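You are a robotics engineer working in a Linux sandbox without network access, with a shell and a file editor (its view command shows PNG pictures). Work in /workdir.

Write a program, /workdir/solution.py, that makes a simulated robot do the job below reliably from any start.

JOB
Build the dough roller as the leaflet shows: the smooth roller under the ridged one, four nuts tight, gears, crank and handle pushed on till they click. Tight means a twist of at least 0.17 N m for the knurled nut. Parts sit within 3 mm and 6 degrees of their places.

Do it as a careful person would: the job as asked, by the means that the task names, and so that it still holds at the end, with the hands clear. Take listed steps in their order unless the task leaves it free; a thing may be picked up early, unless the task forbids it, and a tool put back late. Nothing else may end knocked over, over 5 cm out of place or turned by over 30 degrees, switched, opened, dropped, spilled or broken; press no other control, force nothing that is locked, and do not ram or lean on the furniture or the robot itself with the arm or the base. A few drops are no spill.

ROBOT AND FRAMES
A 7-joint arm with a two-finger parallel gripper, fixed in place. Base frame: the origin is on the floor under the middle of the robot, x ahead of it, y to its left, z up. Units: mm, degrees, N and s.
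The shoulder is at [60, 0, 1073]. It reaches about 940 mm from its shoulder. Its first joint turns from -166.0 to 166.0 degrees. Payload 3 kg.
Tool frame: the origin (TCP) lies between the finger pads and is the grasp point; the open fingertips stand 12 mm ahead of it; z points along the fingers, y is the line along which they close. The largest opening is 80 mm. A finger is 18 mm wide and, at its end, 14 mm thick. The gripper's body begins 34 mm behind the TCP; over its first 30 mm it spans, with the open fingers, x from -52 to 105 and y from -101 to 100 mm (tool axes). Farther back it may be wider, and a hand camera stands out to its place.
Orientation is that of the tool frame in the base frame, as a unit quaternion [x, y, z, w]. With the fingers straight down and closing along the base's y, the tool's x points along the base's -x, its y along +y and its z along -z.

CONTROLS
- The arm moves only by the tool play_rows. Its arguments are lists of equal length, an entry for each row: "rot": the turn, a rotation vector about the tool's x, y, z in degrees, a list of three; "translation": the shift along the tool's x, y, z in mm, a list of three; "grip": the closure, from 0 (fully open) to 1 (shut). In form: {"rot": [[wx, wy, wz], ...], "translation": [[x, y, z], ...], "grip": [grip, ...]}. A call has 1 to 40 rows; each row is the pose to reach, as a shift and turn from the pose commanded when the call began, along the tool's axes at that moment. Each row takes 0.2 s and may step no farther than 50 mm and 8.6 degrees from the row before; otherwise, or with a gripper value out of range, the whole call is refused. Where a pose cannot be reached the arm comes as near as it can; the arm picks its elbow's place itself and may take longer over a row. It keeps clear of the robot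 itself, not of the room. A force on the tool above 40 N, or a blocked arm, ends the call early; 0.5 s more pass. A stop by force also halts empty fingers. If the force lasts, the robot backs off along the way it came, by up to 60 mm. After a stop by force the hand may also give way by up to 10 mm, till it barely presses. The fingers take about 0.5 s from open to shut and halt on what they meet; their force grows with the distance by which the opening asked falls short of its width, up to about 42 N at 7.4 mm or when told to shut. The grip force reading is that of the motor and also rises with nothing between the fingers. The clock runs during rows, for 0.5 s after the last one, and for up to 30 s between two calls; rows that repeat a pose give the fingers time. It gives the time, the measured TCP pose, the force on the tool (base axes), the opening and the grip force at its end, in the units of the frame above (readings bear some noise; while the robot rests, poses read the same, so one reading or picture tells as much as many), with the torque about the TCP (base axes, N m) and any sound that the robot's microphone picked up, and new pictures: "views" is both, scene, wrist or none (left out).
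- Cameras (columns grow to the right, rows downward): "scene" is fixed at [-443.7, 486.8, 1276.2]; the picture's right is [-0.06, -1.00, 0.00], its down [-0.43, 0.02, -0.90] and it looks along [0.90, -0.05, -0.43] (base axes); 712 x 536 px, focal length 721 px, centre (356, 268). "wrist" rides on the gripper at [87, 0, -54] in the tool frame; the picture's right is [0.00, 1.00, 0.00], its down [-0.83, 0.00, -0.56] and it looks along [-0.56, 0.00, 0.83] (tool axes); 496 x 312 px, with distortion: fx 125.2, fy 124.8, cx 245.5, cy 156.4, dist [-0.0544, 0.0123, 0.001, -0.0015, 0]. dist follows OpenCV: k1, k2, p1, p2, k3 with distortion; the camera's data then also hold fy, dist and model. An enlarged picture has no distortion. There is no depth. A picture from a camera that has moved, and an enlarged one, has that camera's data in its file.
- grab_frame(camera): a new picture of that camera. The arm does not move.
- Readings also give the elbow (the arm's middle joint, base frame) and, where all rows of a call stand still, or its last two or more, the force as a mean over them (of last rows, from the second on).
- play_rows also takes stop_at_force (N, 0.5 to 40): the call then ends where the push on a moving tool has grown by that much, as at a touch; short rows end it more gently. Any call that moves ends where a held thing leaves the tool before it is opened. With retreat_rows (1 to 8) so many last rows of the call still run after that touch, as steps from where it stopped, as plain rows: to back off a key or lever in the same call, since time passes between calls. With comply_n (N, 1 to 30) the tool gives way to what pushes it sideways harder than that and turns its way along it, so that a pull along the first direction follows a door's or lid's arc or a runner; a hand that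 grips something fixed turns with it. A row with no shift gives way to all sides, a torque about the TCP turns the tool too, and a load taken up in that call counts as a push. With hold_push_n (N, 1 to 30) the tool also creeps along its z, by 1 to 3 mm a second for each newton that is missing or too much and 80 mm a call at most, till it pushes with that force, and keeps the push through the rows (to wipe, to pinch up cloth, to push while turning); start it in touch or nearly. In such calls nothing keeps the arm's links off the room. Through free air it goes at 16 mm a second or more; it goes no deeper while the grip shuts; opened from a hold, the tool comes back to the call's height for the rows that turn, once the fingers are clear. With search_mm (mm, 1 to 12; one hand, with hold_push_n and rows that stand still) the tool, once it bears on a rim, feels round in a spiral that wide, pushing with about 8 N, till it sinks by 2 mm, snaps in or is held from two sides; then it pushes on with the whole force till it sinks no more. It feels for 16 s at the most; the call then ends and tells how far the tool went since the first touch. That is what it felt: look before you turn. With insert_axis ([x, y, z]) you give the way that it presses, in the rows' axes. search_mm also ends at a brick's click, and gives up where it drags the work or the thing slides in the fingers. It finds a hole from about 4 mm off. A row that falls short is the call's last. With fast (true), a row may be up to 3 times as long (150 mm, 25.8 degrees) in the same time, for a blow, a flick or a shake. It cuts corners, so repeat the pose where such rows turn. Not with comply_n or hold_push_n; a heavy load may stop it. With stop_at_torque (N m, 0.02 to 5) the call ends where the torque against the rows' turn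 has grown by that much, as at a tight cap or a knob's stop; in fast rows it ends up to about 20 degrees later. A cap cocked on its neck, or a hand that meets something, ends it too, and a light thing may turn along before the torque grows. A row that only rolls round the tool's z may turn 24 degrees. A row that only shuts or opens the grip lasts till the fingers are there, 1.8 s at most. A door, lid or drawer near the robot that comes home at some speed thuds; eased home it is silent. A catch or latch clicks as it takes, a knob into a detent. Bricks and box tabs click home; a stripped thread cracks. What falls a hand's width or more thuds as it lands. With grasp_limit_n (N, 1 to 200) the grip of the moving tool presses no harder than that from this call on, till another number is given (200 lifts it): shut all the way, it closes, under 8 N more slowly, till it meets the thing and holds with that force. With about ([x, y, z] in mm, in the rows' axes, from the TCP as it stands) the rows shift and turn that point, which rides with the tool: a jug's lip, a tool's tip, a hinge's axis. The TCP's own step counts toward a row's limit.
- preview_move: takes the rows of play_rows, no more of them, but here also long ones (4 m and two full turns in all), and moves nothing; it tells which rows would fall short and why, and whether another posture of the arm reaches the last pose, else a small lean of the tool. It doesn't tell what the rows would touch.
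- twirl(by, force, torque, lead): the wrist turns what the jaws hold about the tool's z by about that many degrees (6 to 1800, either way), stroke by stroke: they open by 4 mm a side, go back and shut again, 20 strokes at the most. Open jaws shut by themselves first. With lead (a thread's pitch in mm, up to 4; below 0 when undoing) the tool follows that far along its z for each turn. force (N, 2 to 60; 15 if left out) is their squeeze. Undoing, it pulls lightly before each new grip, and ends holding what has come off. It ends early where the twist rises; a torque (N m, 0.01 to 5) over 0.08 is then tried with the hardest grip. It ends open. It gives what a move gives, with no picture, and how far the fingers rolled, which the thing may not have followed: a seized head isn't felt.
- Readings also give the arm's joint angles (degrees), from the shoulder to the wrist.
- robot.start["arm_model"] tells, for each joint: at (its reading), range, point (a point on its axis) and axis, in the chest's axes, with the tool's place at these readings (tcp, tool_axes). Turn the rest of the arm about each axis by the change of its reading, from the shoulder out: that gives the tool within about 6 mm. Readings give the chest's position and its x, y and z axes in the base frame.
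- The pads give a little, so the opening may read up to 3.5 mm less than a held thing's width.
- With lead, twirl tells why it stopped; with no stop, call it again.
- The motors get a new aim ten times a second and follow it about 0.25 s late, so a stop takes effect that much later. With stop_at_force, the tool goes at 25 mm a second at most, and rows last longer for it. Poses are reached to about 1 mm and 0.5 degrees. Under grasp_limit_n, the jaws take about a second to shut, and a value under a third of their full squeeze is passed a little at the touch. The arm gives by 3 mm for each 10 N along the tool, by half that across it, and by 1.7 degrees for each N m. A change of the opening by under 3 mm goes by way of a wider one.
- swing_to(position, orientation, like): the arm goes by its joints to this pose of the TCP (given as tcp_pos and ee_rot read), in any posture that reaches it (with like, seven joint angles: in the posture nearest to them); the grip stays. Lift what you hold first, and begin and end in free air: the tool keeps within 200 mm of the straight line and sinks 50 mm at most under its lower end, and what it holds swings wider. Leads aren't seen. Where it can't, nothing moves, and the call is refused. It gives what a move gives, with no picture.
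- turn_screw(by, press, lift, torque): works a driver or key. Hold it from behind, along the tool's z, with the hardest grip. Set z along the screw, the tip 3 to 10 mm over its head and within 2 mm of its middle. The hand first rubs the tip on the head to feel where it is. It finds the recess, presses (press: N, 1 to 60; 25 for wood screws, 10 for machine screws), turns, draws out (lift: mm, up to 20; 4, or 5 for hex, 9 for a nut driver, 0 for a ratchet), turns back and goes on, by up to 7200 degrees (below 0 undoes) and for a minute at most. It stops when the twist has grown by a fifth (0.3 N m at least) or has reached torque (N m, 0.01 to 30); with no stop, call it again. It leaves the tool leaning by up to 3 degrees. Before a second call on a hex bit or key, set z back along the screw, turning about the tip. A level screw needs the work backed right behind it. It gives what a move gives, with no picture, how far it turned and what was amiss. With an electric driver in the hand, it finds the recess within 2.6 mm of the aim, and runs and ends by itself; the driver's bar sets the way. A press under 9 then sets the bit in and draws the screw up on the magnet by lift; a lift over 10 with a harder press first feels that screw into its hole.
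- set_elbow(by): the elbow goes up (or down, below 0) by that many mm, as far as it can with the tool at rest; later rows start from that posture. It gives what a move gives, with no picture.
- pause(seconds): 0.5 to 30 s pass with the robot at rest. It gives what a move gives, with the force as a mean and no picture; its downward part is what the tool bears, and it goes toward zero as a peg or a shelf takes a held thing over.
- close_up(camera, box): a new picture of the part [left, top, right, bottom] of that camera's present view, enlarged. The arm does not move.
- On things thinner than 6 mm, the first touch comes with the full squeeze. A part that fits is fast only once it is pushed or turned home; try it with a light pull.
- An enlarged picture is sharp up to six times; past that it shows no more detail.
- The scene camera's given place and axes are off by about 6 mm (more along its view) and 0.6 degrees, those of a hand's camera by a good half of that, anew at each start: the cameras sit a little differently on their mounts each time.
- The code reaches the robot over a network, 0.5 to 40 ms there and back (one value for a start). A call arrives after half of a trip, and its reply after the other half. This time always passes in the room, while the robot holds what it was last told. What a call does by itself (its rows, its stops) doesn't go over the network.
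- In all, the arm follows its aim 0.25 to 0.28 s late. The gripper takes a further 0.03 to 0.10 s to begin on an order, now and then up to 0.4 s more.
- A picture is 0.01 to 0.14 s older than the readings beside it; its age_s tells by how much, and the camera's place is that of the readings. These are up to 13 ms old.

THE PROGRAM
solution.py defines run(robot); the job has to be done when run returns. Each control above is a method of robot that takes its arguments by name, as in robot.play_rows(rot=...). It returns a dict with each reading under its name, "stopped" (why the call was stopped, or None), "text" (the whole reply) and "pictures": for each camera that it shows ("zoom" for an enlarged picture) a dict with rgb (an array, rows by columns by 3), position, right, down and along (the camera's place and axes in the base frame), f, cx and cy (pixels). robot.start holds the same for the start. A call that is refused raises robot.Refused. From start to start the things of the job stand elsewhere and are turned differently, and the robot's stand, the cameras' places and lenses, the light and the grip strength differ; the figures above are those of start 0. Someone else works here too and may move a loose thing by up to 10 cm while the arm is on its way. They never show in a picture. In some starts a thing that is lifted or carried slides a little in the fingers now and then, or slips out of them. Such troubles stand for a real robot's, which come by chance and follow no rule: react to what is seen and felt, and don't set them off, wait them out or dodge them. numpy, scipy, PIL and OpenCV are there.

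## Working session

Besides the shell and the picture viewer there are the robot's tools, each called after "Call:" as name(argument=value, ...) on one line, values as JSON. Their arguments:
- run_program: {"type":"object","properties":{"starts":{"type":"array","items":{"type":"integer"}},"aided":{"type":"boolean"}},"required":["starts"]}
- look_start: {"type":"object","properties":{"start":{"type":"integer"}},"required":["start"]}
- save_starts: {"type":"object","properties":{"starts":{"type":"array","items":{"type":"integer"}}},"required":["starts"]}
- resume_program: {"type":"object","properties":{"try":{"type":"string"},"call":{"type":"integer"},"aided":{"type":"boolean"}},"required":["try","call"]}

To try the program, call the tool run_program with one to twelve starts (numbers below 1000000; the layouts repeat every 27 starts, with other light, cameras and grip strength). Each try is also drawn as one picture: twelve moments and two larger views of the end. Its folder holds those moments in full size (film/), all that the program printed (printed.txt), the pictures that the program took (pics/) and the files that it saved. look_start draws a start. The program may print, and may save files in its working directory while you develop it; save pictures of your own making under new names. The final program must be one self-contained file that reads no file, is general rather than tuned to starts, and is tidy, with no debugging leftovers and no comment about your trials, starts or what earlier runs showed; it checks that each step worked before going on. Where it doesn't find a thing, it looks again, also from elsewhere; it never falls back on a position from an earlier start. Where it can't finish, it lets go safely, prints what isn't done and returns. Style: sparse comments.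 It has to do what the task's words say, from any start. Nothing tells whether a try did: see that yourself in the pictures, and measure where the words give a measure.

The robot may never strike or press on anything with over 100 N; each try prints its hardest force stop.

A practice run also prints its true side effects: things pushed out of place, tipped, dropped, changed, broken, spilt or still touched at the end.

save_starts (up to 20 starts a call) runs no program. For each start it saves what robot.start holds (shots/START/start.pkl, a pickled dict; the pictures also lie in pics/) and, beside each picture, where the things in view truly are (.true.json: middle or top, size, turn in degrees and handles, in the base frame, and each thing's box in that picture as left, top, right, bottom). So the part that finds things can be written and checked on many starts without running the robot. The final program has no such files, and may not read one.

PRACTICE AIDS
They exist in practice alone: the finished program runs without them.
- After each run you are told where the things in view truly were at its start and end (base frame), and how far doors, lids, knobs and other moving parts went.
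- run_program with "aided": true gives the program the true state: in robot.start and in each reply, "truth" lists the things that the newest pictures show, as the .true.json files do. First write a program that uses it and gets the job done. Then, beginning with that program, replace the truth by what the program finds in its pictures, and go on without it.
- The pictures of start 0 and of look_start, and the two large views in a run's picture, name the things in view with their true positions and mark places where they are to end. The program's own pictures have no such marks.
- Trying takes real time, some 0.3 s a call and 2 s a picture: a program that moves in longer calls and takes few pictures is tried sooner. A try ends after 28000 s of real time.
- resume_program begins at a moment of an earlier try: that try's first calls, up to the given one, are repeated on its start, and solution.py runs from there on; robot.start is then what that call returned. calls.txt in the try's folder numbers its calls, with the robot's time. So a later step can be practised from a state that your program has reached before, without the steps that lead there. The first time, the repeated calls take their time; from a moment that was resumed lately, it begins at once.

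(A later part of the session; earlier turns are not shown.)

```bash
cd /workdir/dev; cat src/j_job.py
```

```text
# ---------------------------------------------------------------- looking, carrying and picking

STATIONS = [(390, 90), (130, 90), (-130, 90), (-390, 90)]
MORE_STATIONS = [(-400, 0), (-250, 180), (250, 0), (400, 180)]
OVER_LOOSE = 88.0


def grid(xs, ys):
    spots = np.array([(x, y, 0.0) for x in np.arange(*xs, 7) for y in np.arange(*ys, 7)])
    return spots[~EASEL.holds(spots + Z, -5)]


class Handler:
    """Finds, picks up, carries and sets down parts. G is the tool's pose in the frame of the held part."""

    def __init__(self, robot):
        self.arm, self.world = Arm(robot), World()
        self.planner = Planner(self.arm, self.world)
        self.held, self.G, self.span = None, None, 0.0
        self.last_seen = {}

    def take_stock(self, wanted=KINDS, thorough=False):
        spots, views = grid((-600, 540), (-250, 270)), []
        for stations in (STATIONS, MORE_STATIONS):
            self.go(self.arm.over(self.arm.T, 300))
            views += survey(self.arm, stations)
            keep('survey', dict(views=views, frame=inv(self.arm.to_frame)))  # dev
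            update(self.world, views, spots, thorough=thorough)
            if not any(self.world.missing(kind) for kind in wanted):
                return
        if not thorough:
            update(self.world, views, spots, thorough=True)

    def look_round(self, place, kind=None):
        """Looks over the things near a place, from further sides while one of this kind is missing."""
        place = np.array([*place[:2], 0.0])
        spots, views = grid(place[0] + np.array([-170, 170]), place[1] + np.array([-170, 170])), []
        heights = (0, -10) + (PLATE, 92, GUARD_TOP) * (norm(place - self.world.base[:3, 3]) < 200)
        self.arm.aim_opening(80)
        outward = heading(place - self.arm.kinematics.shoulder)
        for spin in (outward, outward + 90, outward - 90):
            self.go(self.arm.within_reach(pose(place * [1, 0.7, 0] + 260 * Z, tool_axes(spin))))
            views += [self.arm.picture([place + turn(Z, spin) @ [ahead + 110 * a, 170 * b, 20] for a, b in SIGNS]) for ahead in (-70, 70)]
            keep('round%d' % _state['calls'], dict(views=views, place=place))  # dev
            update(self.world, views, spots, heights, True)
            if not kind or not self.world.missing(kind):
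                return

    def find(self, kind):
        if kind in self.last_seen:
            self.look_round(self.last_seen.pop(kind), kind)
        if not self.world.loose(kind):
            self.take_stock([kind], True)
        if not self.world.loose(kind):
            raise Trouble('the %s was not found' % kind.name)

    def lose(self, thing, place, why):
        self.world.things.remove(thing)
        self.last_seen[thing.kind] = place
        raise Trouble('the %s %s' % (thing.kind.name, why))

    def photograph(self, points, *subjects):
        """A picture round these points, which knows what may hide the subjects."""
        view = self.arm.picture(points)
        view.blockers += [(shape, T, -0.5) for shape, T in self.world.bodies(self.held, *subjects)]
        if self.held and self.held not in subjects:
            view.blockers.append((self.held.shape, self.arm.T @ inv(self.G), 1.0))
        return view

    def measure(self, thing):
        view = self.photograph(around(thing.shape, thing.T, 15), thing)
        fit = refine([view], thing.kind, thing.T, (4, 3, 2, 1.5, 1, 0.7), 25)
        fit.paint = colour_score([view], thing.kind.colour, apply(fit.T, thing.kind.paint)[None])[0]
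        note('look', thing.kind.name, fit.share, fit.paint, 'moved', fit.T[:3, 3] - thing.T[:3, 3], rotvec(fit.T @ inv(thing.T)))  # dev
        show(view, thing.shape, fit.T)  # dev
        return view, fit

    def look_at(self, thing, sure):
        view, fit = self.measure(thing)
        if fit.share < (0.5 if sure else thing.kind.sharp) or fit.paint < 0.5:
            self.lose(thing, thing.middle, 'is not where it was')
        thing.put(right_way_round([view], thing.kind, fit.T, 1.5))
        if any(kind is thing.kind and norm(T[:3, 3] - thing.T[:3, 3]) < 8 for kind, T in self.world.cradles):
            self.world.note_cradle(thing)

    def slipped(self):
        return self.arm.width < self.span - 4

    def check_hold(self):
        if self.held and self.slipped():
            thing, self.held = self.held, None
            self.arm.grip(min(self.span + 6, 80))
            self.lose(thing, self.arm.T[:3, 3], 'slipped out')

    def measure_hold(self):
        """Measures how the held part lies in the fingers; false if the picture does not tell."""
        self.check_hold()
        thing, arm = self.held, self.arm
        T = arm.T @ inv(self.G)
        view = self.photograph(around(thing.shape, T, 12), thing)
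        fit = fit_pose([view], thing.shape, T, (2, 0.7, 2, 1, 3, 1), arm.T, reaches=(3, 2, 1.5, 1, 0.7, 0.5), tries=12, good=0.8)
        if fit.share < thing.kind.sharp:
            wide = fit_pose([view], thing.shape, T, (6, 1, 6, 3, 12, 3), arm.T, reaches=(5, 3, 2, 1.5, 1, 0.7, 0.5), tries=30, good=0.8)
            fit = wide if wide.share > fit.share + 0.1 else fit
        note('hold', thing.kind.name, fit.share, fit.x, fit.sigma)  # dev
        show(view, thing.shape, fit.T)  # dev
        if fit.share > 0.4:
            self.G = inv(fit.T) @ arm.T
        return fit.share > 0.4

    def go(self, T):
        """Takes the hand to T by the lowest clear way."""
        arm = self.arm
        points = self.world.points(self.held)
        far = norm((T[:3, 3] - arm.T[:3, 3])[:2]) > 60

        def room(poses):
            poses = np.array(poses)
            lo, hi = jaw_boxes(0, max(arm.width, 80 * (1 - arm.closure)))
            least = hand_room(points, poses, 0, max(arm.width, 80 * (1 - arm.closure)))
            lowest = box_corners(poses, lo.repeat(len(poses), 0), hi.repeat(len(poses), 0))[..., 2].min(1)
            if self.held:
                carried = poses @ inv(self.G)
                lowest = np.minimum(lowest, (self.held.shape.corners @ carried[:, 2, :3].T).min(0) + carried[:, 2, 3])
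                least = np.minimum(least, load_room(points, carried, self.held.shape))
            return np.minimum(least, lowest + 22 - OVER_LOOSE * far)

        need = 22.0 if far else min(22.0, *(room([arm.T, T]) - 1))
        for height in np.arange(min(arm.T[2, 3], T[2, 3]), 440, 20):
            rows = [raised(arm.T, height)] + arm.arc(raised(arm.T, height), raised(T, height))
            rows += [between(A, B, 2)[0] for A, B in zip(rows, rows[1:])]
            if room(rows).min() >= need and arm_room(points, arm.kinematics.solve(rows)[2]).min() > 0:
                break
        arrived = arm.travel(T, height)
        note('go', T[:3, 3], 'height', height, 'off', arm.off(T), np.round(arm.q), arm.stopped)  # dev
        self.check_hold()
        if not arrived:
            raise Trouble('the arm did not get where it should')

    def pick(self, thing, choice):
        arm = self.arm
        arm.aim_opening(choice.opening)
        above = choice.above(45)
        if arm.off(above)[0] > 35 or arm.off(above)[1] > 6:
            self.go(above)
        free = arm.play(line(arm.T, above, 5) + line(above, choice.above(30), 8))
        free = free and arm.move(choice.tool, 5, stop_at_force=7)
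        if free and arm.off(choice.tool)[0] > 1.3:
            arm.move(choice.tool)
        note('at grasp', arm.T[:3, 3] - choice.tool[:3, 3], arm.force, arm.stopped)  # dev
        if arm.off(choice.tool)[0] < 3:
            G = inv(choice.T) @ arm.T
            arm.grip(0)
            note('gripped', arm.width, choice.width, arm.force)  # dev
            if abs(arm.width - choice.width + 0.7) < 3.5:
                self.held, self.span, self.G = thing, arm.width, G @ pose((0, (inv(G) @ choice.G)[1, 3], 0))
                on_base = norm((thing.middle - self.world.base[:3, 3])[:2]) < 110
                arm.shift(max(45, (ROD_TOP + 15 - thing.corners[:, 2].min()) * on_base) * Z, 10)
                return self.check_hold()
            arm.grip(choice.opening)
        thing.failed.append(choice.tool)
        arm.shift(50 * between_fingers(Z, arm.T), 10)
        self.look_round(thing.middle)
        raise Trouble('the fingers did not get hold of the ' + thing.kind.name)

    def set_down(self, choice):
        """Lowers the held part till it rests, and lets go."""
        arm, thing = self.arm, self.held
        self.go(shifted(choice.T @ self.G, 45 * Z))
        self.measure_hold()
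        goal = choice.T @ self.G
        arm.play(line(arm.T, shifted(goal, 35 * Z), 5) + line(shifted(goal, 35 * Z), shifted(goal, -5 * Z), 5), stop_at_force=6)
        self.check_hold()
        note('set down', thing.kind.name, arm.T[:3, 3] - goal[:3, 3], arm.force, desc(choice))  # dev
        if arm.T[2, 3] > goal[2, 3] + 6:
            self.world.unknown.append(pose((*choice.T[:2, 3], 0)))
            arm.shift(50 * Z, 10)
            raise Trouble('something lies where the %s was to be set down' % thing.kind.name)
        thing.put(choice.T)
        thing.failed, self.held = [], None
        arm.grip(choice.opening)
        arm.shift(60 * Z, 12)

    def put_aside(self):
        self.set_down(self.planner.down_as_held(self.held, self.G, self.span) or self.planner.down_anyhow(self.held, self.G, self.span))

    def approach(self, plan, sure=False):
        self.arm.aim_opening(plan.pick.opening)
        self.go(plan.pick.above(65))
        self.look_at(plan.thing, sure)

    def carry_out(self, plan):
        self.pick(plan.thing, plan.pick)
        self.measure_hold()
        if not plan.final:
            self.set_down(plan.place)

    def clear_site(self, steps):
        for thing, fits in self.planner.hemmed_in(steps):
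            plan = self.planner.staged(thing, fits, away=True)
            note('hemmed', thing.kind.name, thing.T[:3, 3], bool(plan))  # dev
            if plan:
                thing.free = True
                self.approach(plan)
                plan = self.planner.renewed(plan) or self.planner.staged(thing, fits, away=True)
            if plan:
                self.carry_out(plan)

    def fetch(self, kind, seat):
        """Ends with a part of this kind in hand, held so that it can go to the seat."""
        planner, fits, seen, sure = self.planner, None, None, False
        for _ in range(12):
            if not self.world.loose(kind) or kind in self.last_seen:
                self.find(kind)
                sure = True
            things = self.world.loose(kind)
            fits = fits or planner.fits(things[0], seat)
            plan = seen and (seen.thing.kind is kind and planner.direct(seen.thing, fits) or planner.renewed(seen)) or planner.plan(things, fits)
            if not plan:
                self.lose(things[0], things[0].middle, 'cannot be grasped as it seems to lie')
            note('plan', plan.thing.kind.name, plan.final, plan.pick.width, plan.pick.G[:3, 3], desc(plan.pick), desc(plan.place))  # dev
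            if not seen or seen.thing is not plan.thing or self.arm.off(plan.pick.above(65))[0] > 40:
                self.approach(plan, sure)
                seen = plan
                continue
            self.carry_out(plan)
            if plan.final:
                return
            seen, sure = None, False
        raise Trouble('no grasp of the %s suits its place' % kind.name)
```

```bash
cd /workdir/dev; cat src/f_arm.py; cat mock.py; cat tw.py; cat x_run.py
```

```text
# ---------------------------------------------------------------- arm

CAMERA = np.array([87.0, 0.0, -53.0])
SIGHT = unit([-0.56, 0.0, 0.83])
BODY = [((-20, -103, -128), (20, 103, -34)), ((-44, -44, -255), (44, 44, -100)), ((-32, -32, -100), (32, 32, -86)),
        ((-52, -17, -85), (-29, 17, -39)), ((69, -15, -82), (107, 15, -41)),
        ((28, -6, -100), (52, 6, -75)), ((50, -6, -90), (76, 6, -64))]


def hand_boxes(opening):
    """Low and high corners of the hand's boxes in the tool's frame; the first four are the fingers."""
    w = opening / 2
    fingers = [((-9, w, -8), (9, w + 14, 12)), ((-9, -w - 14, -8), (9, -w, 12)),
               ((-10.5, w + 1, -34), (10.5, w + 26, -8)), ((-10.5, -w - 26, -34), (10.5, -w - 1, -8))]
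    return np.array(fingers + BODY, float)


def hand_shape(opening):
    s = Shape()
    for lo, hi in hand_boxes(opening)[:5]:
        s.box(lo, hi, edges=False)
    return s.done()


def spin_of(T):
    """The heading that the hand's camera would look along with the lean taken out."""
    x, z = T[..., :3, 0], T[..., :3, 2]
    return heading((z - Z) * x[..., 2:] / (z[..., 2:] - 1) - x)


def tool_axes(spin, lean=(0, 0, 0)):
    return turn(lean) @ turn(Z, spin) @ DOWN


class Kinematics:
    """The arm's joints, in the frame that to_frame leads to from the robot's."""

    def __init__(self, start, to_frame):
        model = start['arm_model']
        chest = to_frame @ pose(start['chest position'], np.array(start['chest axes']).T)
        self.rest = np.array(model['at'], float)
        self.range = np.array(model['range'], float)
        self.range[3, 0] = 30.0
        self.points = apply(chest, model['point'])
        self.axes = unit(np.array(model['axis']) @ chest[:3, :3].T)
        self.tool = to_frame @ pose(start['tcp_pos'], Rotation.from_quat(start['ee_rot']).as_matrix())
        self.shoulder, self.ahead = self.points[0], heading(chest[:3, 0])

    def forward(self, q):
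        R, t = np.tile(np.eye(3), (len(q), 1, 1)), np.zeros((len(q), 3))
        points, axes = [], []
        for j in range(7):
            points.append(R @ self.points[j] + t)
            axes.append(R @ self.axes[j])
            R = R @ Rotation.from_rotvec(np.radians(q[:, j] - self.rest[j])[:, None] * self.axes[j]).as_matrix()
            t = points[-1] - R @ self.points[j]
        return R @ self.tool[:3, :3], R @ self.tool[:3, 3] + t, np.stack(points, 1), np.stack(axes, 1)

    def solve(self, poses):
        """Joint angles, room to the joints' ends (below 0: out of reach), and the joints' places."""
        poses = np.asarray(poses).reshape(-1, 4, 4)
        q = np.tile([0.0, 25, 0, 105, 0, 50, 0], (len(poses), 1))
        azimuth = heading(poses[:, :3, 3] - 150 * poses[:, :3, 2] - self.shoulder)
        q[:, 0] = wrap(azimuth - self.ahead)
        q[:, 6] = wrap(azimuth - spin_of(poses) + 45) - 45
        ease = np.array([1, 1, 0.6, 1, 1, 1, 1])
        for _ in range(20):
            R, p, points, axes = self.forward(q)
            miss = np.hstack([(poses[:, :3, 3] - p) / 300,
                              Rotation.from_matrix(poses[:, :3, :3] @ R.transpose(0, 2, 1)).as_rotvec()])
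            J = np.concatenate([np.cross(axes, p[:, None] - points) / 300, axes], 2) * ease[:, None]
            step = np.degrees(J @ np.linalg.solve(J.transpose(0, 2, 1) @ J + 1e-3 * np.eye(6), miss[..., None]))[..., 0] * ease
            q = np.clip(q + step / np.maximum(1, np.abs(step).max(1, keepdims=True) / 20), *self.range.T)
        room = np.minimum(q - self.range[:, 0], self.range[:, 1] - q).min(1)
        error = 300 * np.linalg.norm(miss, axis=1)
        return q, np.where(error < 1, room, -error), points


def between(A, B, count):
    turning = rotvec(B[:3, :3] @ A[:3, :3].T)
    return [pose(A[:3, 3] + k * (B[:3, 3] - A[:3, 3]), turn(turning * k) @ A[:3, :3])
            for k in (np.arange(count) + 1) / count]


def line(A, B, step=40.0):
    return between(A, B, int(max(norm(B[:3, 3] - A[:3, 3]) / step, norm(rotvec(inv(A) @ B)) / 8)) + 1)


class Arm:
    """The robot's arm and hand camera, with poses in a frame of choice."""

    def __init__(self, robot):
        self.robot = robot
        self.camera = View(robot.start['pictures']['wrist'])
        self.mount, self.cast = np.eye(4), None
        self.reply, self.heard = robot.start, ''
        self.to_frame = np.eye(4)
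        self.rebase(np.eye(4))
        self.aim_opening(self.width)

    def rebase(self, T):
        self.to_frame = inv(T) @ self.to_frame
        self.kinematics = Kinematics(self.robot.start, self.to_frame)
        self.take(self.reply)

    def take(self, reply):
        self.reply = reply
        self.T = self.to_frame @ pose(reply['tcp_pos'], Rotation.from_quat(reply['ee_rot']).as_matrix())
        self.width = reply['grip_width']
        self.force = self.to_frame[:3, :3] @ reply.get('mean force', reply['wrist_force'])
        self.q = np.array(reply['joint angles'], float)
        self.stopped = reply.get('stopped')
        self.text = reply.get('text', '').lower()
        self.heard += ''.join(row for row in self.text.splitlines() if row.startswith('heard'))
        return not self.stopped

    def play(self, poses, **options):
        """Runs through these tool poses and comes to rest; false if the robot stopped on the way."""
        while poses:
            back = inv(self.T)
            rows, poses = [back @ T for T in poses[:38]], poses[38:]
            rows += rows[-1:] * 2
            if not self.take(self.robot.play_rows(rot=[rotvec(D).tolist() for D in rows],
                                                  translation=[D[:3, 3].tolist() for D in rows],
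                                                  grip=[self.closure] * len(rows), **options)):
                return False
            if poses:
                poses = line(self.T, poses[0], 45) + poses[1:]
        return True

    def move(self, T, step=40.0, **options):
        return self.play(line(self.T, T, step), **options)

    def shift(self, d, step=40.0, **options):
        return self.move(shifted(self.T, d), step, **options)

    def off(self, T):
        return norm(T[:3, 3] - self.T[:3, 3]), norm(rotvec(inv(T) @ self.T))

    def push(self, direction, force, **options):
        """Bears on something with a steady force."""
        return self.play([self.T], hold_push_n=force, insert_axis=(direction @ self.T[:3, :3]).tolist(), **options)

    def aim_opening(self, opening):
        self.closure = float(np.clip(1 - opening / 80, 0, 1))

    def grip(self, opening, **options):
        self.aim_opening(opening)
        return self.play([self.T], **options)

    def clicked(self):
        return max(self.heard.rfind('snap'), self.heard.rfind('click')) > self.heard.rfind('pop')

    def reaches(self, T, room=3.0):
        return self.kinematics.solve(T)[1].min() > room

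    def within_reach(self, T, room=6.0, most=400):
        inward = unit((self.kinematics.shoulder - T[:3, 3]) * [1, 1, 0])
        poses = [shifted(T, d * inward) for d in np.linspace(0, most, 17)]
        return poses[int(np.argmax(self.kinematics.solve(poses)[1] > room))]

    def over(self, T, height):
        return T if T[2, 3] >= height else self.within_reach(raised(T, height), 1.0, 64)

    def travel(self, T, height):
        """Up to that height, round the shoulder, and down to T; false if it did not get there."""
        start, over = self.over(self.T, height), self.over(T, height)
        rising = line(self.T, start, 30) + [start] if start[2, 3] > self.T[2, 3] + 3 else []
        if not self.play(rising + self.arc(start, over)):
            return False
        like = self.kinematics.solve(over)[0][0]
        if self.off(over)[0] > 12 or self.off(over)[1] > 4:
            note('swing', self.off(over), self.q, like)  # dev
            if not self.swing(over, like):
                return False
        elif abs(self.q[2] - like[2]) > 30:
            self.take(self.robot.set_elbow(by=150))
            note('elbow', self.off(over), self.q, like)  # dev
        return T[2, 3] > height - 3 and self.off(T)[0] < 5 or self.play(line(self.T, over, 10) + line(over, T, 30))

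    def swing(self, T, like):
        T = inv(self.to_frame) @ T
        try:
            return self.take(self.robot.swing_to(position=T[:3, 3].tolist(), like=like.tolist(),
                                                 orientation=Rotation.from_matrix(T[:3, :3]).as_quat().tolist()))
        except self.robot.Refused:
            return False

    def arc(self, A, B):
        centre = self.kinematics.shoulder
        ends = []
        for T, near in ((A, -self.q[6]), (B, -self.kinematics.solve(B)[0][0, 6])):
            d = T[:3, 3] - centre
            azimuth = self.kinematics.ahead + wrap(heading(d) - self.kinematics.ahead)
            lean = turn(Z, -azimuth) @ rotvec(align(-Z, T[:3, 2]))
            ends.append(np.array([azimuth, norm(d[:2]), d[2], near + wrap(spin_of(T) - azimuth - near), *lean]))

        def at(k):
            s = ends[0] + k * (ends[1] - ends[0])
            about = turn(Z, s[0])
            return pose(centre + about @ [s[1], 0, s[2]], about @ tool_axes(s[3], s[4:]))

        probe = [at(k) for k in np.linspace(0, 1, 7)]
        need = max(max(norm(a[:3, 3] - b[:3, 3]) / 44, norm(rotvec(inv(a) @ b)) / 8) for a, b in zip(probe, probe[1:]))
        steps = np.ones(int(6 * need) + 1)
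        if len(steps) > 1:
            steps = np.concatenate([[0.5], steps[1:], [0.5]])
        return [at(k) for k in np.cumsum(steps) / steps.sum()]

    def view(self, picture):
        view = View(picture, self.mount, [(hand_shape(self.width), self.T, 1.5)], self.cast, self.to_frame)
        view.hand = (self.T, self.width)  # dev
        return view

    def wide_picture(self):
        return self.view(self.robot.grab_frame(camera='wrist')['pictures']['wrist'])

    def picture(self, points, zoom=6.0):
        """An enlarged picture of the hand's camera round these points."""
        q = (apply(inv(self.T), points) - CAMERA) @ np.column_stack([Y, np.cross(SIGHT, Y), SIGHT])
        xy = q[:, :2] / np.maximum(q[:, 2:], 20)
        r2 = np.minimum((xy ** 2).sum(1, keepdims=True), 4)
        camera = self.camera
        uv = xy * (1 + r2 * (camera.dist[0] + r2 * camera.dist[1])) * camera.focal + camera.centre
        size = np.array([camera.width, camera.height], float)
        uv = np.clip(uv, 0, size)
        half = size / 2 * np.clip((np.ptp(uv, axis=0) / size).max(), 1 / zoom, 0.95)
        middle = np.clip((uv.min(0) + uv.max(0)) / 2, half, size - half)
        reply = self.robot.close_up(camera='wrist', box=[*(middle - half).tolist(), *(middle + half).tolist()])
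        return self.view(reply['pictures']['zoom'])
import sys,pickle,time,glob,traceback
from lib import *
import lib
G_=vars(lib)
run_name=sys.argv[1]; verbose=len(sys.argv)>2
s=int(run_name.split('start')[-1])
start=pickle.load(open(f'/workdir/shots/{s}/start.pkl','rb'))
things=pickle.load(open(f'/tmp/things_{run_name}.pkl','rb'))
d=pickle.load(open(f'/workdir/runs/{run_name}/survey.pkl','rb')); frame=d.get('kit',d.get('frame'))
_state={'calls':0,'time':0.0}
def _fmt(a):
    if isinstance(a,(float,np.floating)): return '%.2f'%a
    if isinstance(a,(tuple,list)): return '('+' '.join(map(_fmt,a))+')'
    return str(a)
def note(*a):
    if verbose or a[0] in('hemmed','TROUBLE','swing','elbow','COLLIDE','SLOW') or (a[0]=='plan' and not a[2]): print('[%d %.0f]'%(_state['calls'],_state['time']),*map(_fmt,a))
def desc(c):
    t=c.tool
    return 'c%.1f tilt%.0f lean(%+.1f %+.1f) spin%.0f z%.0f op%.0f sh%.0f |'%(c.cost,angle(t[:3,2],-Z),t[0,2],t[1,2],spin_of(t),t[2,3],c.opening,c.short)
G_.update(_state=_state,note=note,desc=desc,show=lambda *a:None,tail=lambda a:'',DEV={'variant':0,'skip':()},dev_steps=lambda s:s)
class Refused(Exception): pass
class Robot:
    Refused=Refused
    def __init__(s):
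        s.start=start; s.T=pose(start['tcp_pos'],Rotation.from_quat(start['ee_rot']).as_matrix()); s.w=80; s.next=0; s.b=None; s.cpu=time.process_time(); s.target=None; s.q=np.array(start['joint angles'])
    def reply(s,stopped=None,text=''):
        _state['calls']+=1
        dt=time.process_time()-s.cpu
        if dt>8: note('SLOW',dt)
        _state['time']+=min(dt,30)
        a=s.b.arm; q,room,_=a.kinematics.solve(a.to_frame@s.T); s.q=q[0]
        if room[0]<0: note('COLLIDE','out of reach',room[0],(a.to_frame@s.T)[:3,3])
        s.cpu=time.process_time()
        return {'tcp_pos':s.T[:3,3].tolist(),'ee_rot':Rotation.from_matrix(s.T[:3,:3]).as_quat().tolist(),'grip_width':s.w,'wrist_force':[0,0,0],'moment':[0,0,0],'joint angles':s.q.tolist(),'stopped':stopped,'text':text,"joints allow a turn about the tool's z of":[121-s.q[6],-100]}
    def play_rows(s,rot,translation,grip,**o):
        t0=time.process_time()
        assert 1<=len(rot)<=40
        P=[s.T@pose(t,turn(r)) for r,t in zip(rot,translation)]
        for A,B in zip([s.T]+P,P):
            D=inv(A)@B; rv=rotvec(D)
            if norm(D[:3,3])>50 or (norm(rv)>8.6 and not(norm(rv[:2])<1e-3 and norm(rv)<24)): raise Refused('row %s %s'%(D[:3,3],rv))
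        b=s.b; a=b.arm
        w=max(80*(1-grip[-1]),s.next if grip[-1]==1 else 0)
        if b.world.things:
            K=np.array([a.to_frame@T for T in P]); pts=b.world.points(b.held,s.target)
            r=hand_room(pts,K,w,w).min()
            if r<0.3 and 'stop_at_force' not in o and s.stop is None and traceback.extract_stack()[-4].name!='set_down': note('COLLIDE','hand',r,K[-1][:3,3],[f.name for f in traceback.extract_stack()[-7:-1]])
            if b.held and not any(f.name in('advance','screw_on','click_on','pick','set_down') for f in traceback.extract_stack()):
                r=load_room(pts,K@inv(b.G),b.held.shape).min()
                if r<2: note('COLLIDE','load',b.held.kind.name,r,K[-1][:3,3],[f.name for f in traceback.extract_stack()[-7:-1]])
        s.w=w; _state['time']+=0.5+0.2*len(P)
        s.T=P[-1]; stopped=None; text=''
        if b.held and 'stop_at_force' in o and s.stop is not None:
            goal,way=s.stop; left=((a.to_frame@s.T)[:3,3]-goal[:3,3])@way
            if left<0: s.T=inv(a.to_frame)@shifted(a.to_frame@s.T,-left*way); stopped='force'; text='click' if o['stop_at_force']>12 else ''
        s.cpu+=time.process_time()-t0
        return s.reply(stopped,text)
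    stop=None
    def twirl(s,**k):
        a=s.b.arm; T=a.to_frame@s.T; T[2,3]=max(T[2,3]-5,s.stop[0][2,3]); s.T=inv(a.to_frame)@T; _state['time']+=40
        return s.reply(text='the twist rose')
    def pause(s,**k): return s.reply()
    def close_up(s,**k):
        _state['calls']+=1; return {'pictures':{'zoom':start['pictures']['wrist']}}
    def grab_frame(s,**k): return {'pictures':{'wrist':start['pictures']['wrist']}}
R=Robot()
def calibrate(arm): arm.rebase(frame)
def update(world,views,spots,heights=(0,-10),thorough=False):
    if not world.things:
        for n,T in things:
            k=[k for k in KINDS if k.name==n][0]; T=([T]+at_rest(k,T))[-1] if abs(T[0,3])<420 and -190<T[1,3] else T
            world.things.append(Thing(k,T)); world.note_cradle(world.things[-1])
def best_fit(terms,loose,*a,**k):
    for v,sh,f in terms: f(np.zeros(len(loose)))
    return Fit(np.zeros(len(loose)),0.9,0.3,100,np.zeros(len(loose)))
G_.update(calibrate=calibrate,update=update,best_fit=best_fit,colour_score=lambda *a:[1.0],right_way_round=lambda v,k,T,t=0:T)
def wrap_method(cls,name,before,after=None):
    f=getattr(cls,name)
    def g(self,*a,**k):
        before(self,*a)
        try: return f(self,*a,**k)
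        finally:
            if after: after()
    setattr(cls,name,g)
def b1(self,thing,choice): R.next=choice.width-0.7; R.target=thing
wrap_method(Handler,'pick',b1)
def b2(self,seat,goal,*a): R.stop=(goal,seat.way)
def a2(): R.stop=None
wrap_method(Builder,'screw_on',b2,a2); wrap_method(Builder,'click_on',b2,a2)
wrap_method(Builder,'__init__',lambda self,r:setattr(R,'b',self))
t=time.time(); lib.run(R); print(run_name,'calls',_state['calls'],'time %.0f'%_state['time'],'real %.0f'%(time.time()-t),'built',len(R.b.world.built()))
from lib import *
import pickle,time
def setup(run,upto):
    s=int(run.split('start')[-1])
    class R: pass
    R.start=pickle.load(open(f'/workdir/shots/{s}/start.pkl','rb'))
    d=pickle.load(open(f'/workdir/runs/{run}/survey.pkl','rb')); frame=d.get('kit',d.get('frame'))
    arm=Arm(R); arm.rebase(frame); w=World(); P=Planner(arm,w)
    for n,T in pickle.load(open(f'/tmp/things_{run}.pkl','rb')):
        k=[k for k in KINDS if k.name==n][0]; T=([T]+at_rest(k,T))[-1] if abs(T[0,3])<420 and -190<T[1,3] else T
        w.things.append(Thing(k,T)); w.note_cradle(w.things[-1])
    for k,s in leaflet()[:upto]:
        if k is not NUT: w.things.remove(w.loose(k)[0])
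        w.things.append(Thing(k,s.poses[0],True))
    return arm,w,P
CONFIG = {7: (0, ()), 8: (1, (0, 1, 12, 13)), 1: (2, (0, 1, 12, 13, 14)), 0: (3, (12, 13)), 5: (0, (0, 1, 11, 12, 13, 14)),
          3: (2, (0, 1, 4, 7, 15, 16, 17, 18)), 6: (1, (12, 13, 14))}


def configure(start):
    DEV['variant'], DEV['skip'] = CONFIG[start]
    complete = Builder.complete

    def go_on(self, steps):
        try:
            complete(self, steps)
        except Trouble as t:
            note('GIVEN UP', t)
    Builder.complete = go_on
```

```bash
cd /workdir/dev; cat src/c_parts.py; cat src/i_plan.py
```

```text
# ---------------------------------------------------------------- the kit
# The kit's frame: on the board under the middle of the base, x to the crank's side, y away from the label.

PLATE = 16.0
ROD_X, ROD_Y, ROD_TOP = 75.0, 27.0, 155.0
PEG_X, PEG_TOP, RAMP_Y, FEED_Y = 35.0, 24.0, -47.7, 48.7
LOWER, UPPER, CAP_TOP, GUARD_TOP = 71.0, 113.0, 137.0, 141.0
COLLAR, THROW = 89.0, 46.0
SIGNS = list(itertools.product((-1, 1), repeat=2))


def base_shape():
    s = Shape(4).box((-100, -75, 0), (100, 75, PLATE - 2), gap=lambda p: p[2] < PLATE - 3 or min(abs(p[0]) - 95, abs(p[1]) - 70) > 0)
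    for a, b in SIGNS:
        x, y = a * ROD_X, b * ROD_Y
        s.tube((x, y, PLATE), (x, y, ROD_TOP - 1), 3, ends=(False, False), inset=8).ring((x, y, ROD_TOP), Z, 2.0, weight=0.6)
        x, y = a * PEG_X, (RAMP_Y if b < 0 else FEED_Y)
        s.tube((x, y, PLATE), (x, y, PEG_TOP), 3.5, ends=(False, False), weight=0.5, inset=3)
    return s.done()


def block_shape(height, notches):
    h = height / 2 - 0.13
    s = Shape(2.5).box((-7.9, -36.9, -h), (7.9, 36.9, h), gap=lambda p: abs(p[1]) < 6.5 and np.sign(p[2]) in notches)
    for side in (-1, 1):
        for y in (-27.1, 27.1):
            s.ring((0, y, side * height / 2), side * Z, 3.85)
        for end in notches:
            s.ring((side * 8, 0, end * height / 2), side * X, 5.37, arc=-end * Z, weight=1.5)
            s.edge((-8, side * 5.37, end * height / 2), (8, side * 5.37, end * height / 2), end * Z)
    return s.done()


def feed_shape():
    s = Shape().box((-55, -22, -38), (55, 22, 38))
    for x in (-PEG_X, PEG_X):
        s.ring((x, 0, -38), -Z, 4.2)
    return s.done()


def ramp_shape(front=-3.0):
    s = Shape().prism([(-55, -22, -25), (-55, 22, -25), (-55, 22, 25), (-55, -22, front)], X, 110)
    for x in (-PEG_X, PEG_X):
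        s.ring((x, 0, -25), -Z, 4.2)
    return s.done()


def roller_shape(radius, tip):
    s = Shape(2.5).tube((-65, 0, 0), (65, 0, 0), radius)
    s.tube((-85.5, 0, 0), (-65, 0, 0), 5, ends=(False, False)).ring((-85.5, 0, 0), -X, 3.7, rim=True)
    s.tube((65, 0, 0), (85, 0, 0), 5, ends=(False, False)).tube((85, 0, 0), (COLLAR, 0, 0), 8.7)
    return s.tube((COLLAR, 0, 0), (tip, 0, 0), 4, ends=(False, False)).ring((tip, 0, 0), X, 2.7, rim=True).done()


def guard_shape():
    s = Shape().box((-86, -37, 0), (86, 37, 4)).box((-34, -6, 4), (34, 6, 26), gap=lambda p: p[2] < 5)
    for a, b in SIGNS:
        s.ring((a * ROD_X, b * ROD_Y, 4), Z, 3.7)
    return s.done()


def nut_shape():
    s = Shape(2).tube((0, 0, -6.5), (0, 0, 6.5), 11.8, ends=(False, False)).tube((0, 0, -7), (0, 0, 7), 11.5, weight=0, ends=(False, False))
    for side in (-1, 1):
        s.ring(7 * side * Z, side * Z, 11.5, rim=True).ring(7 * side * Z, side * Z, 3.6, weight=1.5)
    return s.done()


def gear_shape():
    s = Shape(2.5).tube((-6, 0, 0), (6, 0, 0), 22.5, weight=0.5)
    return s.ring((-6, 0, 0), -X, 4.25, weight=2).ring((6, 0, 0), X, 4.25, weight=2).done()


def crank_shape():
    s = Shape(2).tube((0, 0, 0), (20.1, 0, 0), 11).ring((0, 0, 0), -X, 5.55)
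    s.box((10.45, -52.65, -5.6), (16.4, -9.5, 5.6), gap=lambda p: p[1] > -11)
    return s.tube((16.4, -THROW, 0), (44.7, -THROW, 0), 2.95, ends=(False, False)).ring((44.7, -THROW, 0), X, 2.5, rim=True).done()


def handle_shape():
    s = Shape(2).tube((-22.7, 0, 0), (22.5, 0, 0), 9.5, ends=(True, False))
    return s.ring((22.2, 0, 0), X, 7.65, rim=True, weight=0.5).ring((-22.7, 0, 0), -X, 3.6).done()


def spins(axis, step):
    return [pose(R=turn(axis, a)) for a in np.arange(0, 360, step)]


def boxes(*corners):
    s = Shape()
    for lo, hi in corners:
        s.box(lo, hi, edges=False)
    return s.done()


class Kind:
    """A sort of part.

    paint: a box inside it that shows its colour. rests: (its up, the paint's height, the period of its turn), the
    usual ones first. pinches: (closing axis, width, grasp points along x, y, z). twins: turns that look nearly alike.
    """

    def __init__(self, name, count, shape, colour, paint, rests, pinches, symmetry=None, usual=1, twins=(), cradle=None,
                 heavy=0.3, step=15.0, axis=None, sharp=0.72, lies=()):
        self.name, self.count, self.shape, self.colour = name, count, shape, colour
        self.rests, self.usual, self.pinches, self.cradle, self.heavy = rests, rests[:usual], pinches, cradle, heavy
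        self.step, self.axis, self.sharp, self.lies = step, axis, sharp, list(lies)
        self.symmetry = np.array(symmetry or [np.eye(4)])
        self.twins = [pose(R=turn(axis, 180)) for axis in twins]
        self.paint = np.unique(np.array(list(itertools.product(*np.linspace(*np.array(paint, float), 3).T))), axis=0)


def either(*values):
    return sorted({sign * v for v in values for sign in (-1, 1)})


def block_kind(name, colour, height, notches):
    h = height / 2
    symmetry = [A @ B for A in spins(Z, 180) for B in spins(X, 180)[:len(notches)]]
    pinches = [(X, 16, [0], either(0, 16, 29), either(0, h - 7, h - 1)), (Y, 74, either(0, 5, 9), [0], either(0, h - 8, h - 3, h + 3)),
               (Z, height, either(0, 5, 9), either(0, 27), [0])]
    return Kind(name, 2, block_shape(height, notches), colour, ((-4, -30, 5 - h), (4, 30, h - 5)),
                [(Z, h, 180), (X, 8, 360), (Y, 37, 360), (-Z, h, 180)], pinches, symmetry, 2, [Y] * (2 - len(notches)))


def roller_kind(name, colour, radius, tip):
    cradle = boxes(*[((x - 4, -9, -22), (x + 4, 9, 2)) for x in (-75, 75)])
    return Kind(name, 1, roller_shape(radius, tip), colour, ((-55, -8, -8), (55, 8, 8)), [(Z, 21, 360)],
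                [(Y, 2 * radius, [0], [0], [0, 3])], spins(X, 15), twins=[Z], cradle=cradle, heavy=2, axis=X, sharp=0.55)


RAMP = Kind('outlet ramp', 1, ramp_shape(), 'white', ((-45, -14, -18), (45, 14, -4)),
            [(Z, 14, 360), (-Y, 22, 360), (X, 55, 360), (-X, 55, 360), (unit([0, 28, -44]), 18.5, 360), (Y, 22, 360)],
            [(Y, 44, either(0, 15, 30, 45), [0], [-14, -7, -3, 0])], heavy=0.6)
FEED = Kind('feed block', 1, feed_shape(), 'brown', ((-45, -14, -30), (45, 14, 30)),
            [(Z, 38, 180), (Y, 22, 360), (X, 55, 360), (-Z, 38, 180)],
            [(Y, 44, either(0, 15, 30, 45), [0], either(0, 16, 28)), (Z, 76, either(0, 22, 44), either(0, 12), [0])],
            spins(Z, 180), 2, [X], heavy=1)
TALL = block_kind('tall block', 'green', 55, (1,))
MIDDLE = block_kind('middle block', 'yellow', 42, (-1, 1))
CAP = block_kind('cap block', 'red', 24, (-1,))
SMOOTH = roller_kind('smooth roller', 'steel', 20, 118.5)
RIDGED = roller_kind('ridged roller', 'yellow', 19.5, 100.5)
GUARD = Kind('guard plate', 1, guard_shape(), 'black', ((-28, -2, 10), (28, 2, 20)), [(Z, 20, 180)],
             [(Y, 12, either(0, 12), [0], [20, 23])], spins(Z, 180), cradle=boxes(((-60, -30, -7), (60, 30, -1))), heavy=1)
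NUT = Kind('knurled nut', 4, nut_shape(), 'brass', ((-6, -6, -3), (6, 6, 3)), [(Z, 7, 0), (X, 12, 180)],
           [(Y, 24, either(0, 5), [0], either(0, 4, 8, 11))], [A @ B for A in spins(Z, 15) for B in spins(X, 180)], axis=Z, sharp=0.6)
GEAR = Kind('gear', 2, gear_shape(), 'black', ((-2, -11, -11), (2, 11, 11)), [(Z, 20, 180), (X, 6, 0)],
            [(Y, 40.5, either(0, 7, 10), [0], either(0, 3, 6))], [A @ B for A in spins(X, 7.5) for B in spins(Z, 180)], 2, step=7.5, axis=X, sharp=0.55,
            cradle=boxes(((-10, -12, -20), (10, 12, -12)), ((-6, -18, -20), (6, 18, -15))))
CRANK = Kind('roller crank', 1, crank_shape(), 'steel', ((6, -4, -4), (15, 4, 4)), [(Z, 19, 360), (-Z, 13, 360), (X, 10.5, 360)],
             [(Y, 64, [14, 18, 21], [-21], either(0, 4, 8)), (Z, 22, [11, 17], [0, 5], [0]), (X, 7, [13.5], [-27], either(0, 5))]
             + [(turn(X, -5.4 * s) @ Y, 64.3, [18, 21], [-20.5], [8 * s, 10 * s]) for s in (1, -1)],
             usual=2, sharp=0.6, lies=[turn(X, -5.4 * s) @ Z * s for s in (1, -1)],
             cradle=boxes(((3, -13, -19), (6.5, 13, -0.5)), ((10, -48, -19), (17, -36, -8))))
HANDLE = Kind('crank handle', 1, handle_shape(), 'brown', ((-17, -3, -3), (17, 3, 3)), [(Z, 15, 360), (X, 22.5, 0), (-X, 22.5, 0)],
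              [(Y, 19, either(0, 12), [0], either(0, 3, 6))], spins(X, 15), twins=[Z], axis=X,
              cradle=boxes(((-19, -12, -15), (-13.5, 12, -1)), ((13.5, -12, -15), (19, 12, -1))))
KINDS = [FEED, RIDGED, SMOOTH, GUARD, TALL, MIDDLE, CAP, GEAR, NUT, HANDLE, RAMP, CRANK]

BASE = base_shape()
CLUTTER = boxes(((-40, -40, 0), (40, 40, 76)))
EASEL = Shape().prism([(8, 124, 0), (8, 262, 265), (8, 310, 0)], X, 432, edges=False).done()
BOARD, TABLE = np.array([[-440.0, -212.0], [442.0, 320.0]]), -12.0
# ---------------------------------------------------------------- planning grasps

STEEPEST = 62.0
LEAST_ROOM = 2.5


class Grasps:
    """Tool poses in a part's frame, with the width between the pads, the pinch's axis and a cost."""

    def __init__(self, poses, widths, costs):
        self.poses, self.widths, self.costs = np.array(poses), np.array(widths, float), np.array(costs, float)


def grasps_of(kind):
    if not hasattr(kind, 'grasps'):
        pad = np.array(list(itertools.product(np.linspace(-8, 8, 7), [0], np.linspace(-7, 11, 7))))
        rows, known = [], set()
        for closing, width, *grid in kind.pinches:
            poses = []
            for degrees, sign, p in itertools.product(np.arange(0, 360, kind.step), (1, -1), itertools.product(*grid)):
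                ahead = turn(closing, degrees) @ across(closing)[0]
                G = pose(p, np.column_stack([np.cross(sign * closing, ahead), sign * closing, ahead]))
                keys = [row.tobytes() for row in np.round(kind.symmetry @ G, 2) + 0.0]
                if keys[0] not in known:
                    known.update(keys)
                    poses.append(G)
            poses = np.array(poses)
            pads = [(pad + side * (width / 2 - 2.2) * Y) @ poses[:, :3, :3].transpose(0, 2, 1) + poses[:, None, :3, 3] for side in (-1, 1)]
            touch = np.minimum(*(kind.shape.holds(points).mean(1) for points in pads))
            touch /= touch.max()
            lo, hi = jaw_boxes(width, width)
            room = gaps(kind.shape.skin, poses, lo[:, 4:], hi[:, 4:])
            rows += [(G, width, 1.5 * (1 - t) ** 2 + 0.3 * (width > 70)) for G, t, r in zip(poses, touch, room) if t > 0.33 and r > 4]
        kind.grasps = Grasps(*zip(*rows))
    return kind.grasps


class Seat:
    """Where a part is to go: its poses, the way it comes from, and the distance at which it begins to enter.

    short: the distances before its place at which it may be let go. suits picks out the grasps that can do it.
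    """

    def __init__(self, poses, way, mouth, short=(0,), suits=lambda G: True):
        self.poses, self.way, self.mouth, self.short, self.suits = poses, way, mouth, short, suits
        self.run = mouth + 18

    def on(self, T):
        return Seat([T @ P for P in self.poses], T[:3, :3] @ self.way, self.mouth, self.short, self.suits)


class Choice:
    """A grasp G at the part's pose T, with the jaws' opening and the distance short of the place."""

    def __init__(self, cost, G, width, T, opening, short):
        self.cost, self.G, self.width, self.T, self.opening, self.short = cost, G, width, T, opening, short
        self.tool = T @ G

    def above(self, distance):
        return shifted(self.tool, distance * between_fingers(Z, self.tool))


class Plan:
    """A pick, and where the part then goes: to its seat, or down for a new grasp."""

    def __init__(self, cost, thing, pick, place, final):
        self.cost, self.thing, self.pick, self.place, self.final = cost, thing, pick, place, final


def between_fingers(way, tools):
    """The direction nearest to this way that runs along the pads."""
    closing = tools[..., :3, 1]
    return unit(way - (closing @ way)[..., None] * closing)


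def cheapest(options):
    return min((o for o in options if o), key=lambda o: o.cost, default=None)


class Planner:
    def __init__(self, arm, world):
        self.arm, self.world = arm, world

    def choices(self, thing, seat, grasps, wanted, plays, leeway=0.0):
        """For each wanted grasp, its cheapest clear and reachable use at the seat."""
        places = np.array([T @ S for T in seat.poses for S in thing.kind.symmetry])
        g, s = (a.ravel() for a in np.meshgrid(np.flatnonzero(wanted), np.arange(len(places))))
        tilt = np.degrees(np.arccos(np.clip(-(places[s, 2, :3] * grasps.poses[g, :3, 2]).sum(1), -1, 1)))
        g, s, tilt = (a[tilt < STEEPEST + 3 * leeway] for a in (g, s, tilt))
        if not len(g):
            return {}
        tools, widths, least = places[s] @ grasps.poses[g], grasps.widths[g], LEAST_ROOM - leeway
        lever = np.linalg.norm((places[s, :3, 3] - tools[:, :3, 3])[:, :2], axis=1)
        base = (tilt / 45) ** 2 + thing.kind.heavy * (lever / 30) ** 2
        base += 0.1 * (3 - (tools[:, :3, :3] * self.arm.T[:3, :3]).sum((1, 2)))
        for T in thing.failed:
            base += 3 * (np.linalg.norm(tools[:, :3, 3] - T[:3, 3], axis=1) < 20) * ((tools[:, :3, :3] * T[:3, :3]).sum((1, 2)) > 2.8)
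        points, ways = self.world.points(thing), between_fingers(seat.way, tools)

        def room_along(i, wide, distances, rises=(0,)):
            room = np.full(len(i), 99.0)
            for distance, rise in itertools.product(distances, rises):
                j = np.flatnonzero(room > least)
                if len(j):
                    poses = shifted(tools[i[j]], distance * ways[i[j]] + rise * Z)
                    room[j] = np.minimum(room[j], hand_room(points, poses, widths[i[j]], wide[j]))
            return room

        cost, opening, short = np.full(len(g), np.inf), np.zeros(len(g)), np.zeros(len(g))
        for gap, play in itertools.product(seat.short, plays):
            extra = gap / 6 + (plays[0] - play) / 12
            i = np.flatnonzero(base + extra < cost)
            wide = np.minimum(widths[i] + play, 80)
            room = room_along(i, wide, np.linspace(gap, max(gap, seat.run), int(max(0, seat.run - gap) / 25) + 2))
            trial = np.where(room > least, base[i] + extra + (np.maximum(8 - room, 0) / 4) ** 2, np.inf)
            better = trial < cost[i]
            cost[i[better]], opening[i[better]], short[i[better]] = trial[better], wide[better], gap
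        i = np.flatnonzero(np.isfinite(cost))
        rises = np.arange(30, ROD_TOP + 30 - places[0, 2, 3] - seat.run * seat.way[2], 30)
        cost[i[room_along(i, opening[i], [seat.run], rises) <= least]] = np.inf
        for d in (0, 1):
            i = np.flatnonzero(np.isfinite(cost))
            if len(i):
                _, slack, joints = self.arm.kinematics.solve(shifted(tools[i], np.outer(np.maximum(short[i], d * seat.run), seat.way)))
                fine = (slack > 2 - leeway) & (arm_room(points, joints) > -5 * leeway)
                cost[i] += np.where(fine, (np.maximum(16 - slack, 0) / 14) ** 2, np.inf)
        best = {}
        for i in np.argsort(cost):
            if np.isfinite(cost[i]) and g[i] not in best:
                best[g[i]] = Choice(cost[i], grasps.poses[g[i]], widths[i], places[s[i]], opening[i], short[i])
        return best

    def picks(self, thing, T, indices):
        grasps = grasps_of(thing.kind)
        return self.choices(thing, Seat([T], Z, 27), grasps, np.isin(np.arange(len(grasps.poses)), list(indices)), (15, 7))

    def fits(self, thing, seat):
        grasps = grasps_of(thing.kind)
        return self.choices(thing, seat, grasps, [seat.suits(G) for G in grasps.poses], (6,))

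    def as_held(self, thing, seat, G, width):
        return self.choices(thing, seat, Grasps([G], [width], [0]), [seat.suits(G)], (6,), 2.0).get(0)

    def direct(self, thing, fits):
        """The cheapest pick from which the part can go straight to its seat."""
        costs = grasps_of(thing.kind).costs
        return cheapest(Plan(pick.cost + fits[g].cost + costs[g], thing, pick, fits[g], True)
                        for g, pick in self.picks(thing, thing.T, fits).items())

    def free_spots(self, thing, away, count=3):
        spots = np.array([(x, y, 0.0) for x in range(-390, 400, 20) for y in range(-160, 200, 20)])
        points = self.world.points(None if away else thing)
        room = cKDTree(points[points[:, 2] > 2, :2]).query(spots[:, :2])[0] - thing.shape.radius
        room = np.minimum(room, 30 + np.minimum(spots[:, :2] - BOARD[0], BOARD[1] - spots[:, :2]).min(1) - thing.shape.radius)
        distance = np.linalg.norm((spots - self.arm.kinematics.shoulder)[:, :2], axis=1)
        merit = np.minimum(room, 70) - np.maximum(np.abs(distance - 560) - 80, 0) / 2 - np.linalg.norm(spots - thing.T[:3, 3], axis=1) / 30
        chosen = []
        for i in np.argsort(-merit):
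            if len(chosen) < count and room[i] > 4 and all(norm(spots[i] - p) > 70 for p in chosen):
                chosen.append(spots[i])
        return chosen

    def resting_places(self, thing, away=False, held=False):
        """Poses in which the part can be set down, grouped by the way up: in an empty cradle, and on each firm face."""
        kind = thing.kind
        cradles = [T for k, T in self.world.cradles if k is kind and
                   all(norm(t.T[:3, 3] - T[:3, 3]) > (30 if away or t is not thing else -1 if held else 5) for t in self.world.loose())]
        ups = kind.lies or [up for up, _, _ in kind.rests if steady(kind, align(up, Z)) or kind.cradle and not cradles]
        groups, spots = [cradles] if cradles else [], self.free_spots(thing, away)
        for R in (align(up, Z) for up in ups if spots):
            F = pose((0, 0, -(kind.shape.corners @ R[2]).min()), R)
            groups.append([pose(spot, turn(Z, yaw)) @ F for spot in spots for yaw in range(0, 360, 45)])
        return groups

    def staged(self, thing, fits=None, away=False):
        """A pick and a place to set the part down, from which it is fewer regrasps from its seat."""
        kind, grasps = thing.kind, grasps_of(thing.kind)
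        groups, usable = self.resting_places(thing, away), []
        for group in groups:
            tools = (group[0] @ kind.symmetry)[:, None] @ grasps.poses
            fine = -tools[..., 2, 2] > np.cos(np.radians(STEEPEST))
            widths = np.broadcast_to(grasps.widths, fine.shape)[fine]
            fine[fine] = hand_room(np.zeros((0, 3)), tools[fine], widths, widths + 7) > LEAST_ROOM
            usable.append(fine.any(0))
        picks = self.picks(thing, thing.T, np.flatnonzero(np.any(usable, axis=0))) if groups else {}
        onward = grasps.costs + [0 if fits is None else fits[g].cost if g in fits else np.inf for g in range(len(grasps.costs))]
        best = None
        for regrasps in range(1, 4):
            fresh = [i for i, u in enumerate(usable) if np.isfinite(onward[u]).any()]
            for i in fresh:
                first = sorted((g for g in picks if usable[i][g]), key=lambda g: picks[g].cost + grasps.costs[g])[:40]
                then = [g for g in np.argsort(onward) if usable[i][g] and np.isfinite(onward[g])][:30]
                for T in groups[i] if first else ():
                    plan = cheapest(Plan(picks[g].cost + down.cost + grasps.costs[g] + 2 * regrasps, thing, picks[g], down, False)
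                                    for g, down in self.picks(thing, T, first).items())
                    if plan and (not best or plan.cost < best.cost):
                        plan.cost += min((up.cost + onward[g] for g, up in self.picks(thing, T, then).items()), default=np.inf)
                        best = cheapest([best, plan]) if np.isfinite(plan.cost) else best
            if best or not fresh:
                break
            onward = np.where(np.any([usable[i] for i in fresh], axis=0), np.minimum(onward, grasps.costs + 2), onward)
        return best

    def making_room(self, thing, fits):
        """Sets aside a neighbour that keeps the fingers from this part."""
        near = [t for t in self.world.loose() if t is not thing and norm(t.middle - thing.middle) < 230]
        for other in sorted(near, key=lambda t: cKDTree(t.corners).query(apply(thing.T, thing.shape.skin))[0].min()):
            self.world.things.remove(other)
            helps = self.direct(thing, fits) or self.staged(thing, fits)
            self.world.things.append(other)
            plan = helps and self.staged(other, away=True)
            if plan:
                return plan

    def plan(self, things, fits):
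        return (cheapest(self.direct(t, fits) for t in things) or cheapest(self.staged(t, fits) for t in things)
                or cheapest(self.making_room(t, fits) for t in things))

    def renewed(self, plan):
        """The same plan for the part's newly measured pose, if it still holds."""
        thing, old = plan.thing, plan.pick
        pick = self.choices(thing, Seat([thing.T], Z, 27), Grasps([old.G], [old.width], [0]), [True], (15, 7)).get(0)
        if pick and pick.cost < old.cost + 1 and norm(rotvec(inv(pick.tool) @ old.tool)) < 20:
            return Plan(plan.cost, thing, pick, plan.place, plan.final)

    def hemmed_in(self, steps):
        """The loose parts that the growing roller would put out of the fingers' reach."""
        world, later = self.world, World()
        later.base, later.things, later.cradles = world.base, world.built(), world.cradles
        planner = Planner(self.arm, later)
        for i, (kind, step) in enumerate(steps):
            seat = step.on(later.built(CRANK)[0].T if kind is HANDLE else world.base)
            for thing in world.loose(kind) if i and all(k is not kind for k, _ in steps[i + 1:]) else ():
                if not thing.free and norm((thing.middle - world.base[:3, 3])[:2]) < 260:
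                    fits = planner.fits(thing, seat)
                    plan = planner.direct(thing, fits)
                    thing.free = bool(plan) and plan.pick.cost < 4
                    if not thing.free:
                        yield thing, fits
            later.things.append(Thing(kind, seat.poses[0], True))

    def down_as_held(self, thing, G, width):
        return cheapest(self.as_held(thing, Seat(group, Z, 27), G, width) for group in self.resting_places(thing, held=True))

    def down_anyhow(self, thing, G, width):
        """A free spot where the part is let go as it hangs under an upright hand."""
        for spot in self.free_spots(thing, False):
            T = pose(spot, tool_axes(heading(spot - self.arm.kinematics.shoulder))) @ inv(G)
            lowest = min(apply(T, thing.shape.corners)[:, 2].min(), -14.0)
            return Choice(0.0, G, width, shifted(T, -lowest * Z), min(width + 15, 80), 0)
        raise Trouble('there is no place to set the %s down' % thing.kind.name)


def steady(kind, R):
    """Whether the part stands firm when turned so."""
    corners = kind.shape.corners @ R.T
    foot = corners[corners[:, 2] < corners[:, 2].min() + 0.5, :2].astype(np.float32)
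    return len(foot) > 2 and cv2.pointPolygonTest(cv2.convexHull(foot), tuple((R @ kind.shape.middle)[:2]), True) > 7


def leaflet():
    """The steps in order, with their seats on the base; the handle's seat is on the crank."""
    def on_rods(x, height, top):
        mouth = ROD_TOP - top + height
        return Seat([pose((x, 0, top - height / 2))], Z, mouth, sorted({0, *range(10, int(mouth - height - 15), 10)}))

    def axial(G):
        return abs(G[2, 2]) > 0.997 and norm(G[:2, 3]) < 1.6 and -10.5 < G[2, 3] * G[2, 2] < -5.5

    steps = [(RAMP, Seat([pose((0, RAMP_Y, PLATE + 25))], Z, PEG_TOP - PLATE)), (FEED, Seat([pose((0, FEED_Y, PLATE + 38))], Z, PEG_TOP - PLATE))]
    steps += [(TALL, on_rods(x, 55, LOWER)) for x in (-ROD_X, ROD_X)]
    steps += [(SMOOTH, Seat([pose((0, 0, LOWER))], Z, 40, range(24, 40, 2)))]
    steps += [(MIDDLE, on_rods(x, 42, UPPER)) for x in (-ROD_X, ROD_X)]
    steps += [(RIDGED, Seat([pose((0, 0, UPPER))], Z, 10))]
    steps += [(CAP, on_rods(x, 24, CAP_TOP)) for x in (-ROD_X, ROD_X)]
    steps += [(GUARD, Seat([pose((0, 0, CAP_TOP))], Z, ROD_TOP - CAP_TOP))]
    steps += [(NUT, Seat([pose((a * ROD_X, b * ROD_Y, GUARD_TOP + 7))], Z, ROD_TOP - GUARD_TOP, suits=axial)) for a, b in SIGNS]
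    steps += [(GEAR, Seat([pose((COLLAR + 6, 0, z))], X, mouth)) for z, mouth in ((LOWER, 31.5), (UPPER, 13.5))]
    steps += [(CRANK, Seat([pose((COLLAR + 12, 0, LOWER)) @ S for S in spins(X, 15)], X, 19.5, suits=lambda G: abs(G[1, 1]) > 0.9))]
    return steps + [(HANDLE, Seat([pose((17 + 22.5, -THROW, 0))], X, 28))]
```

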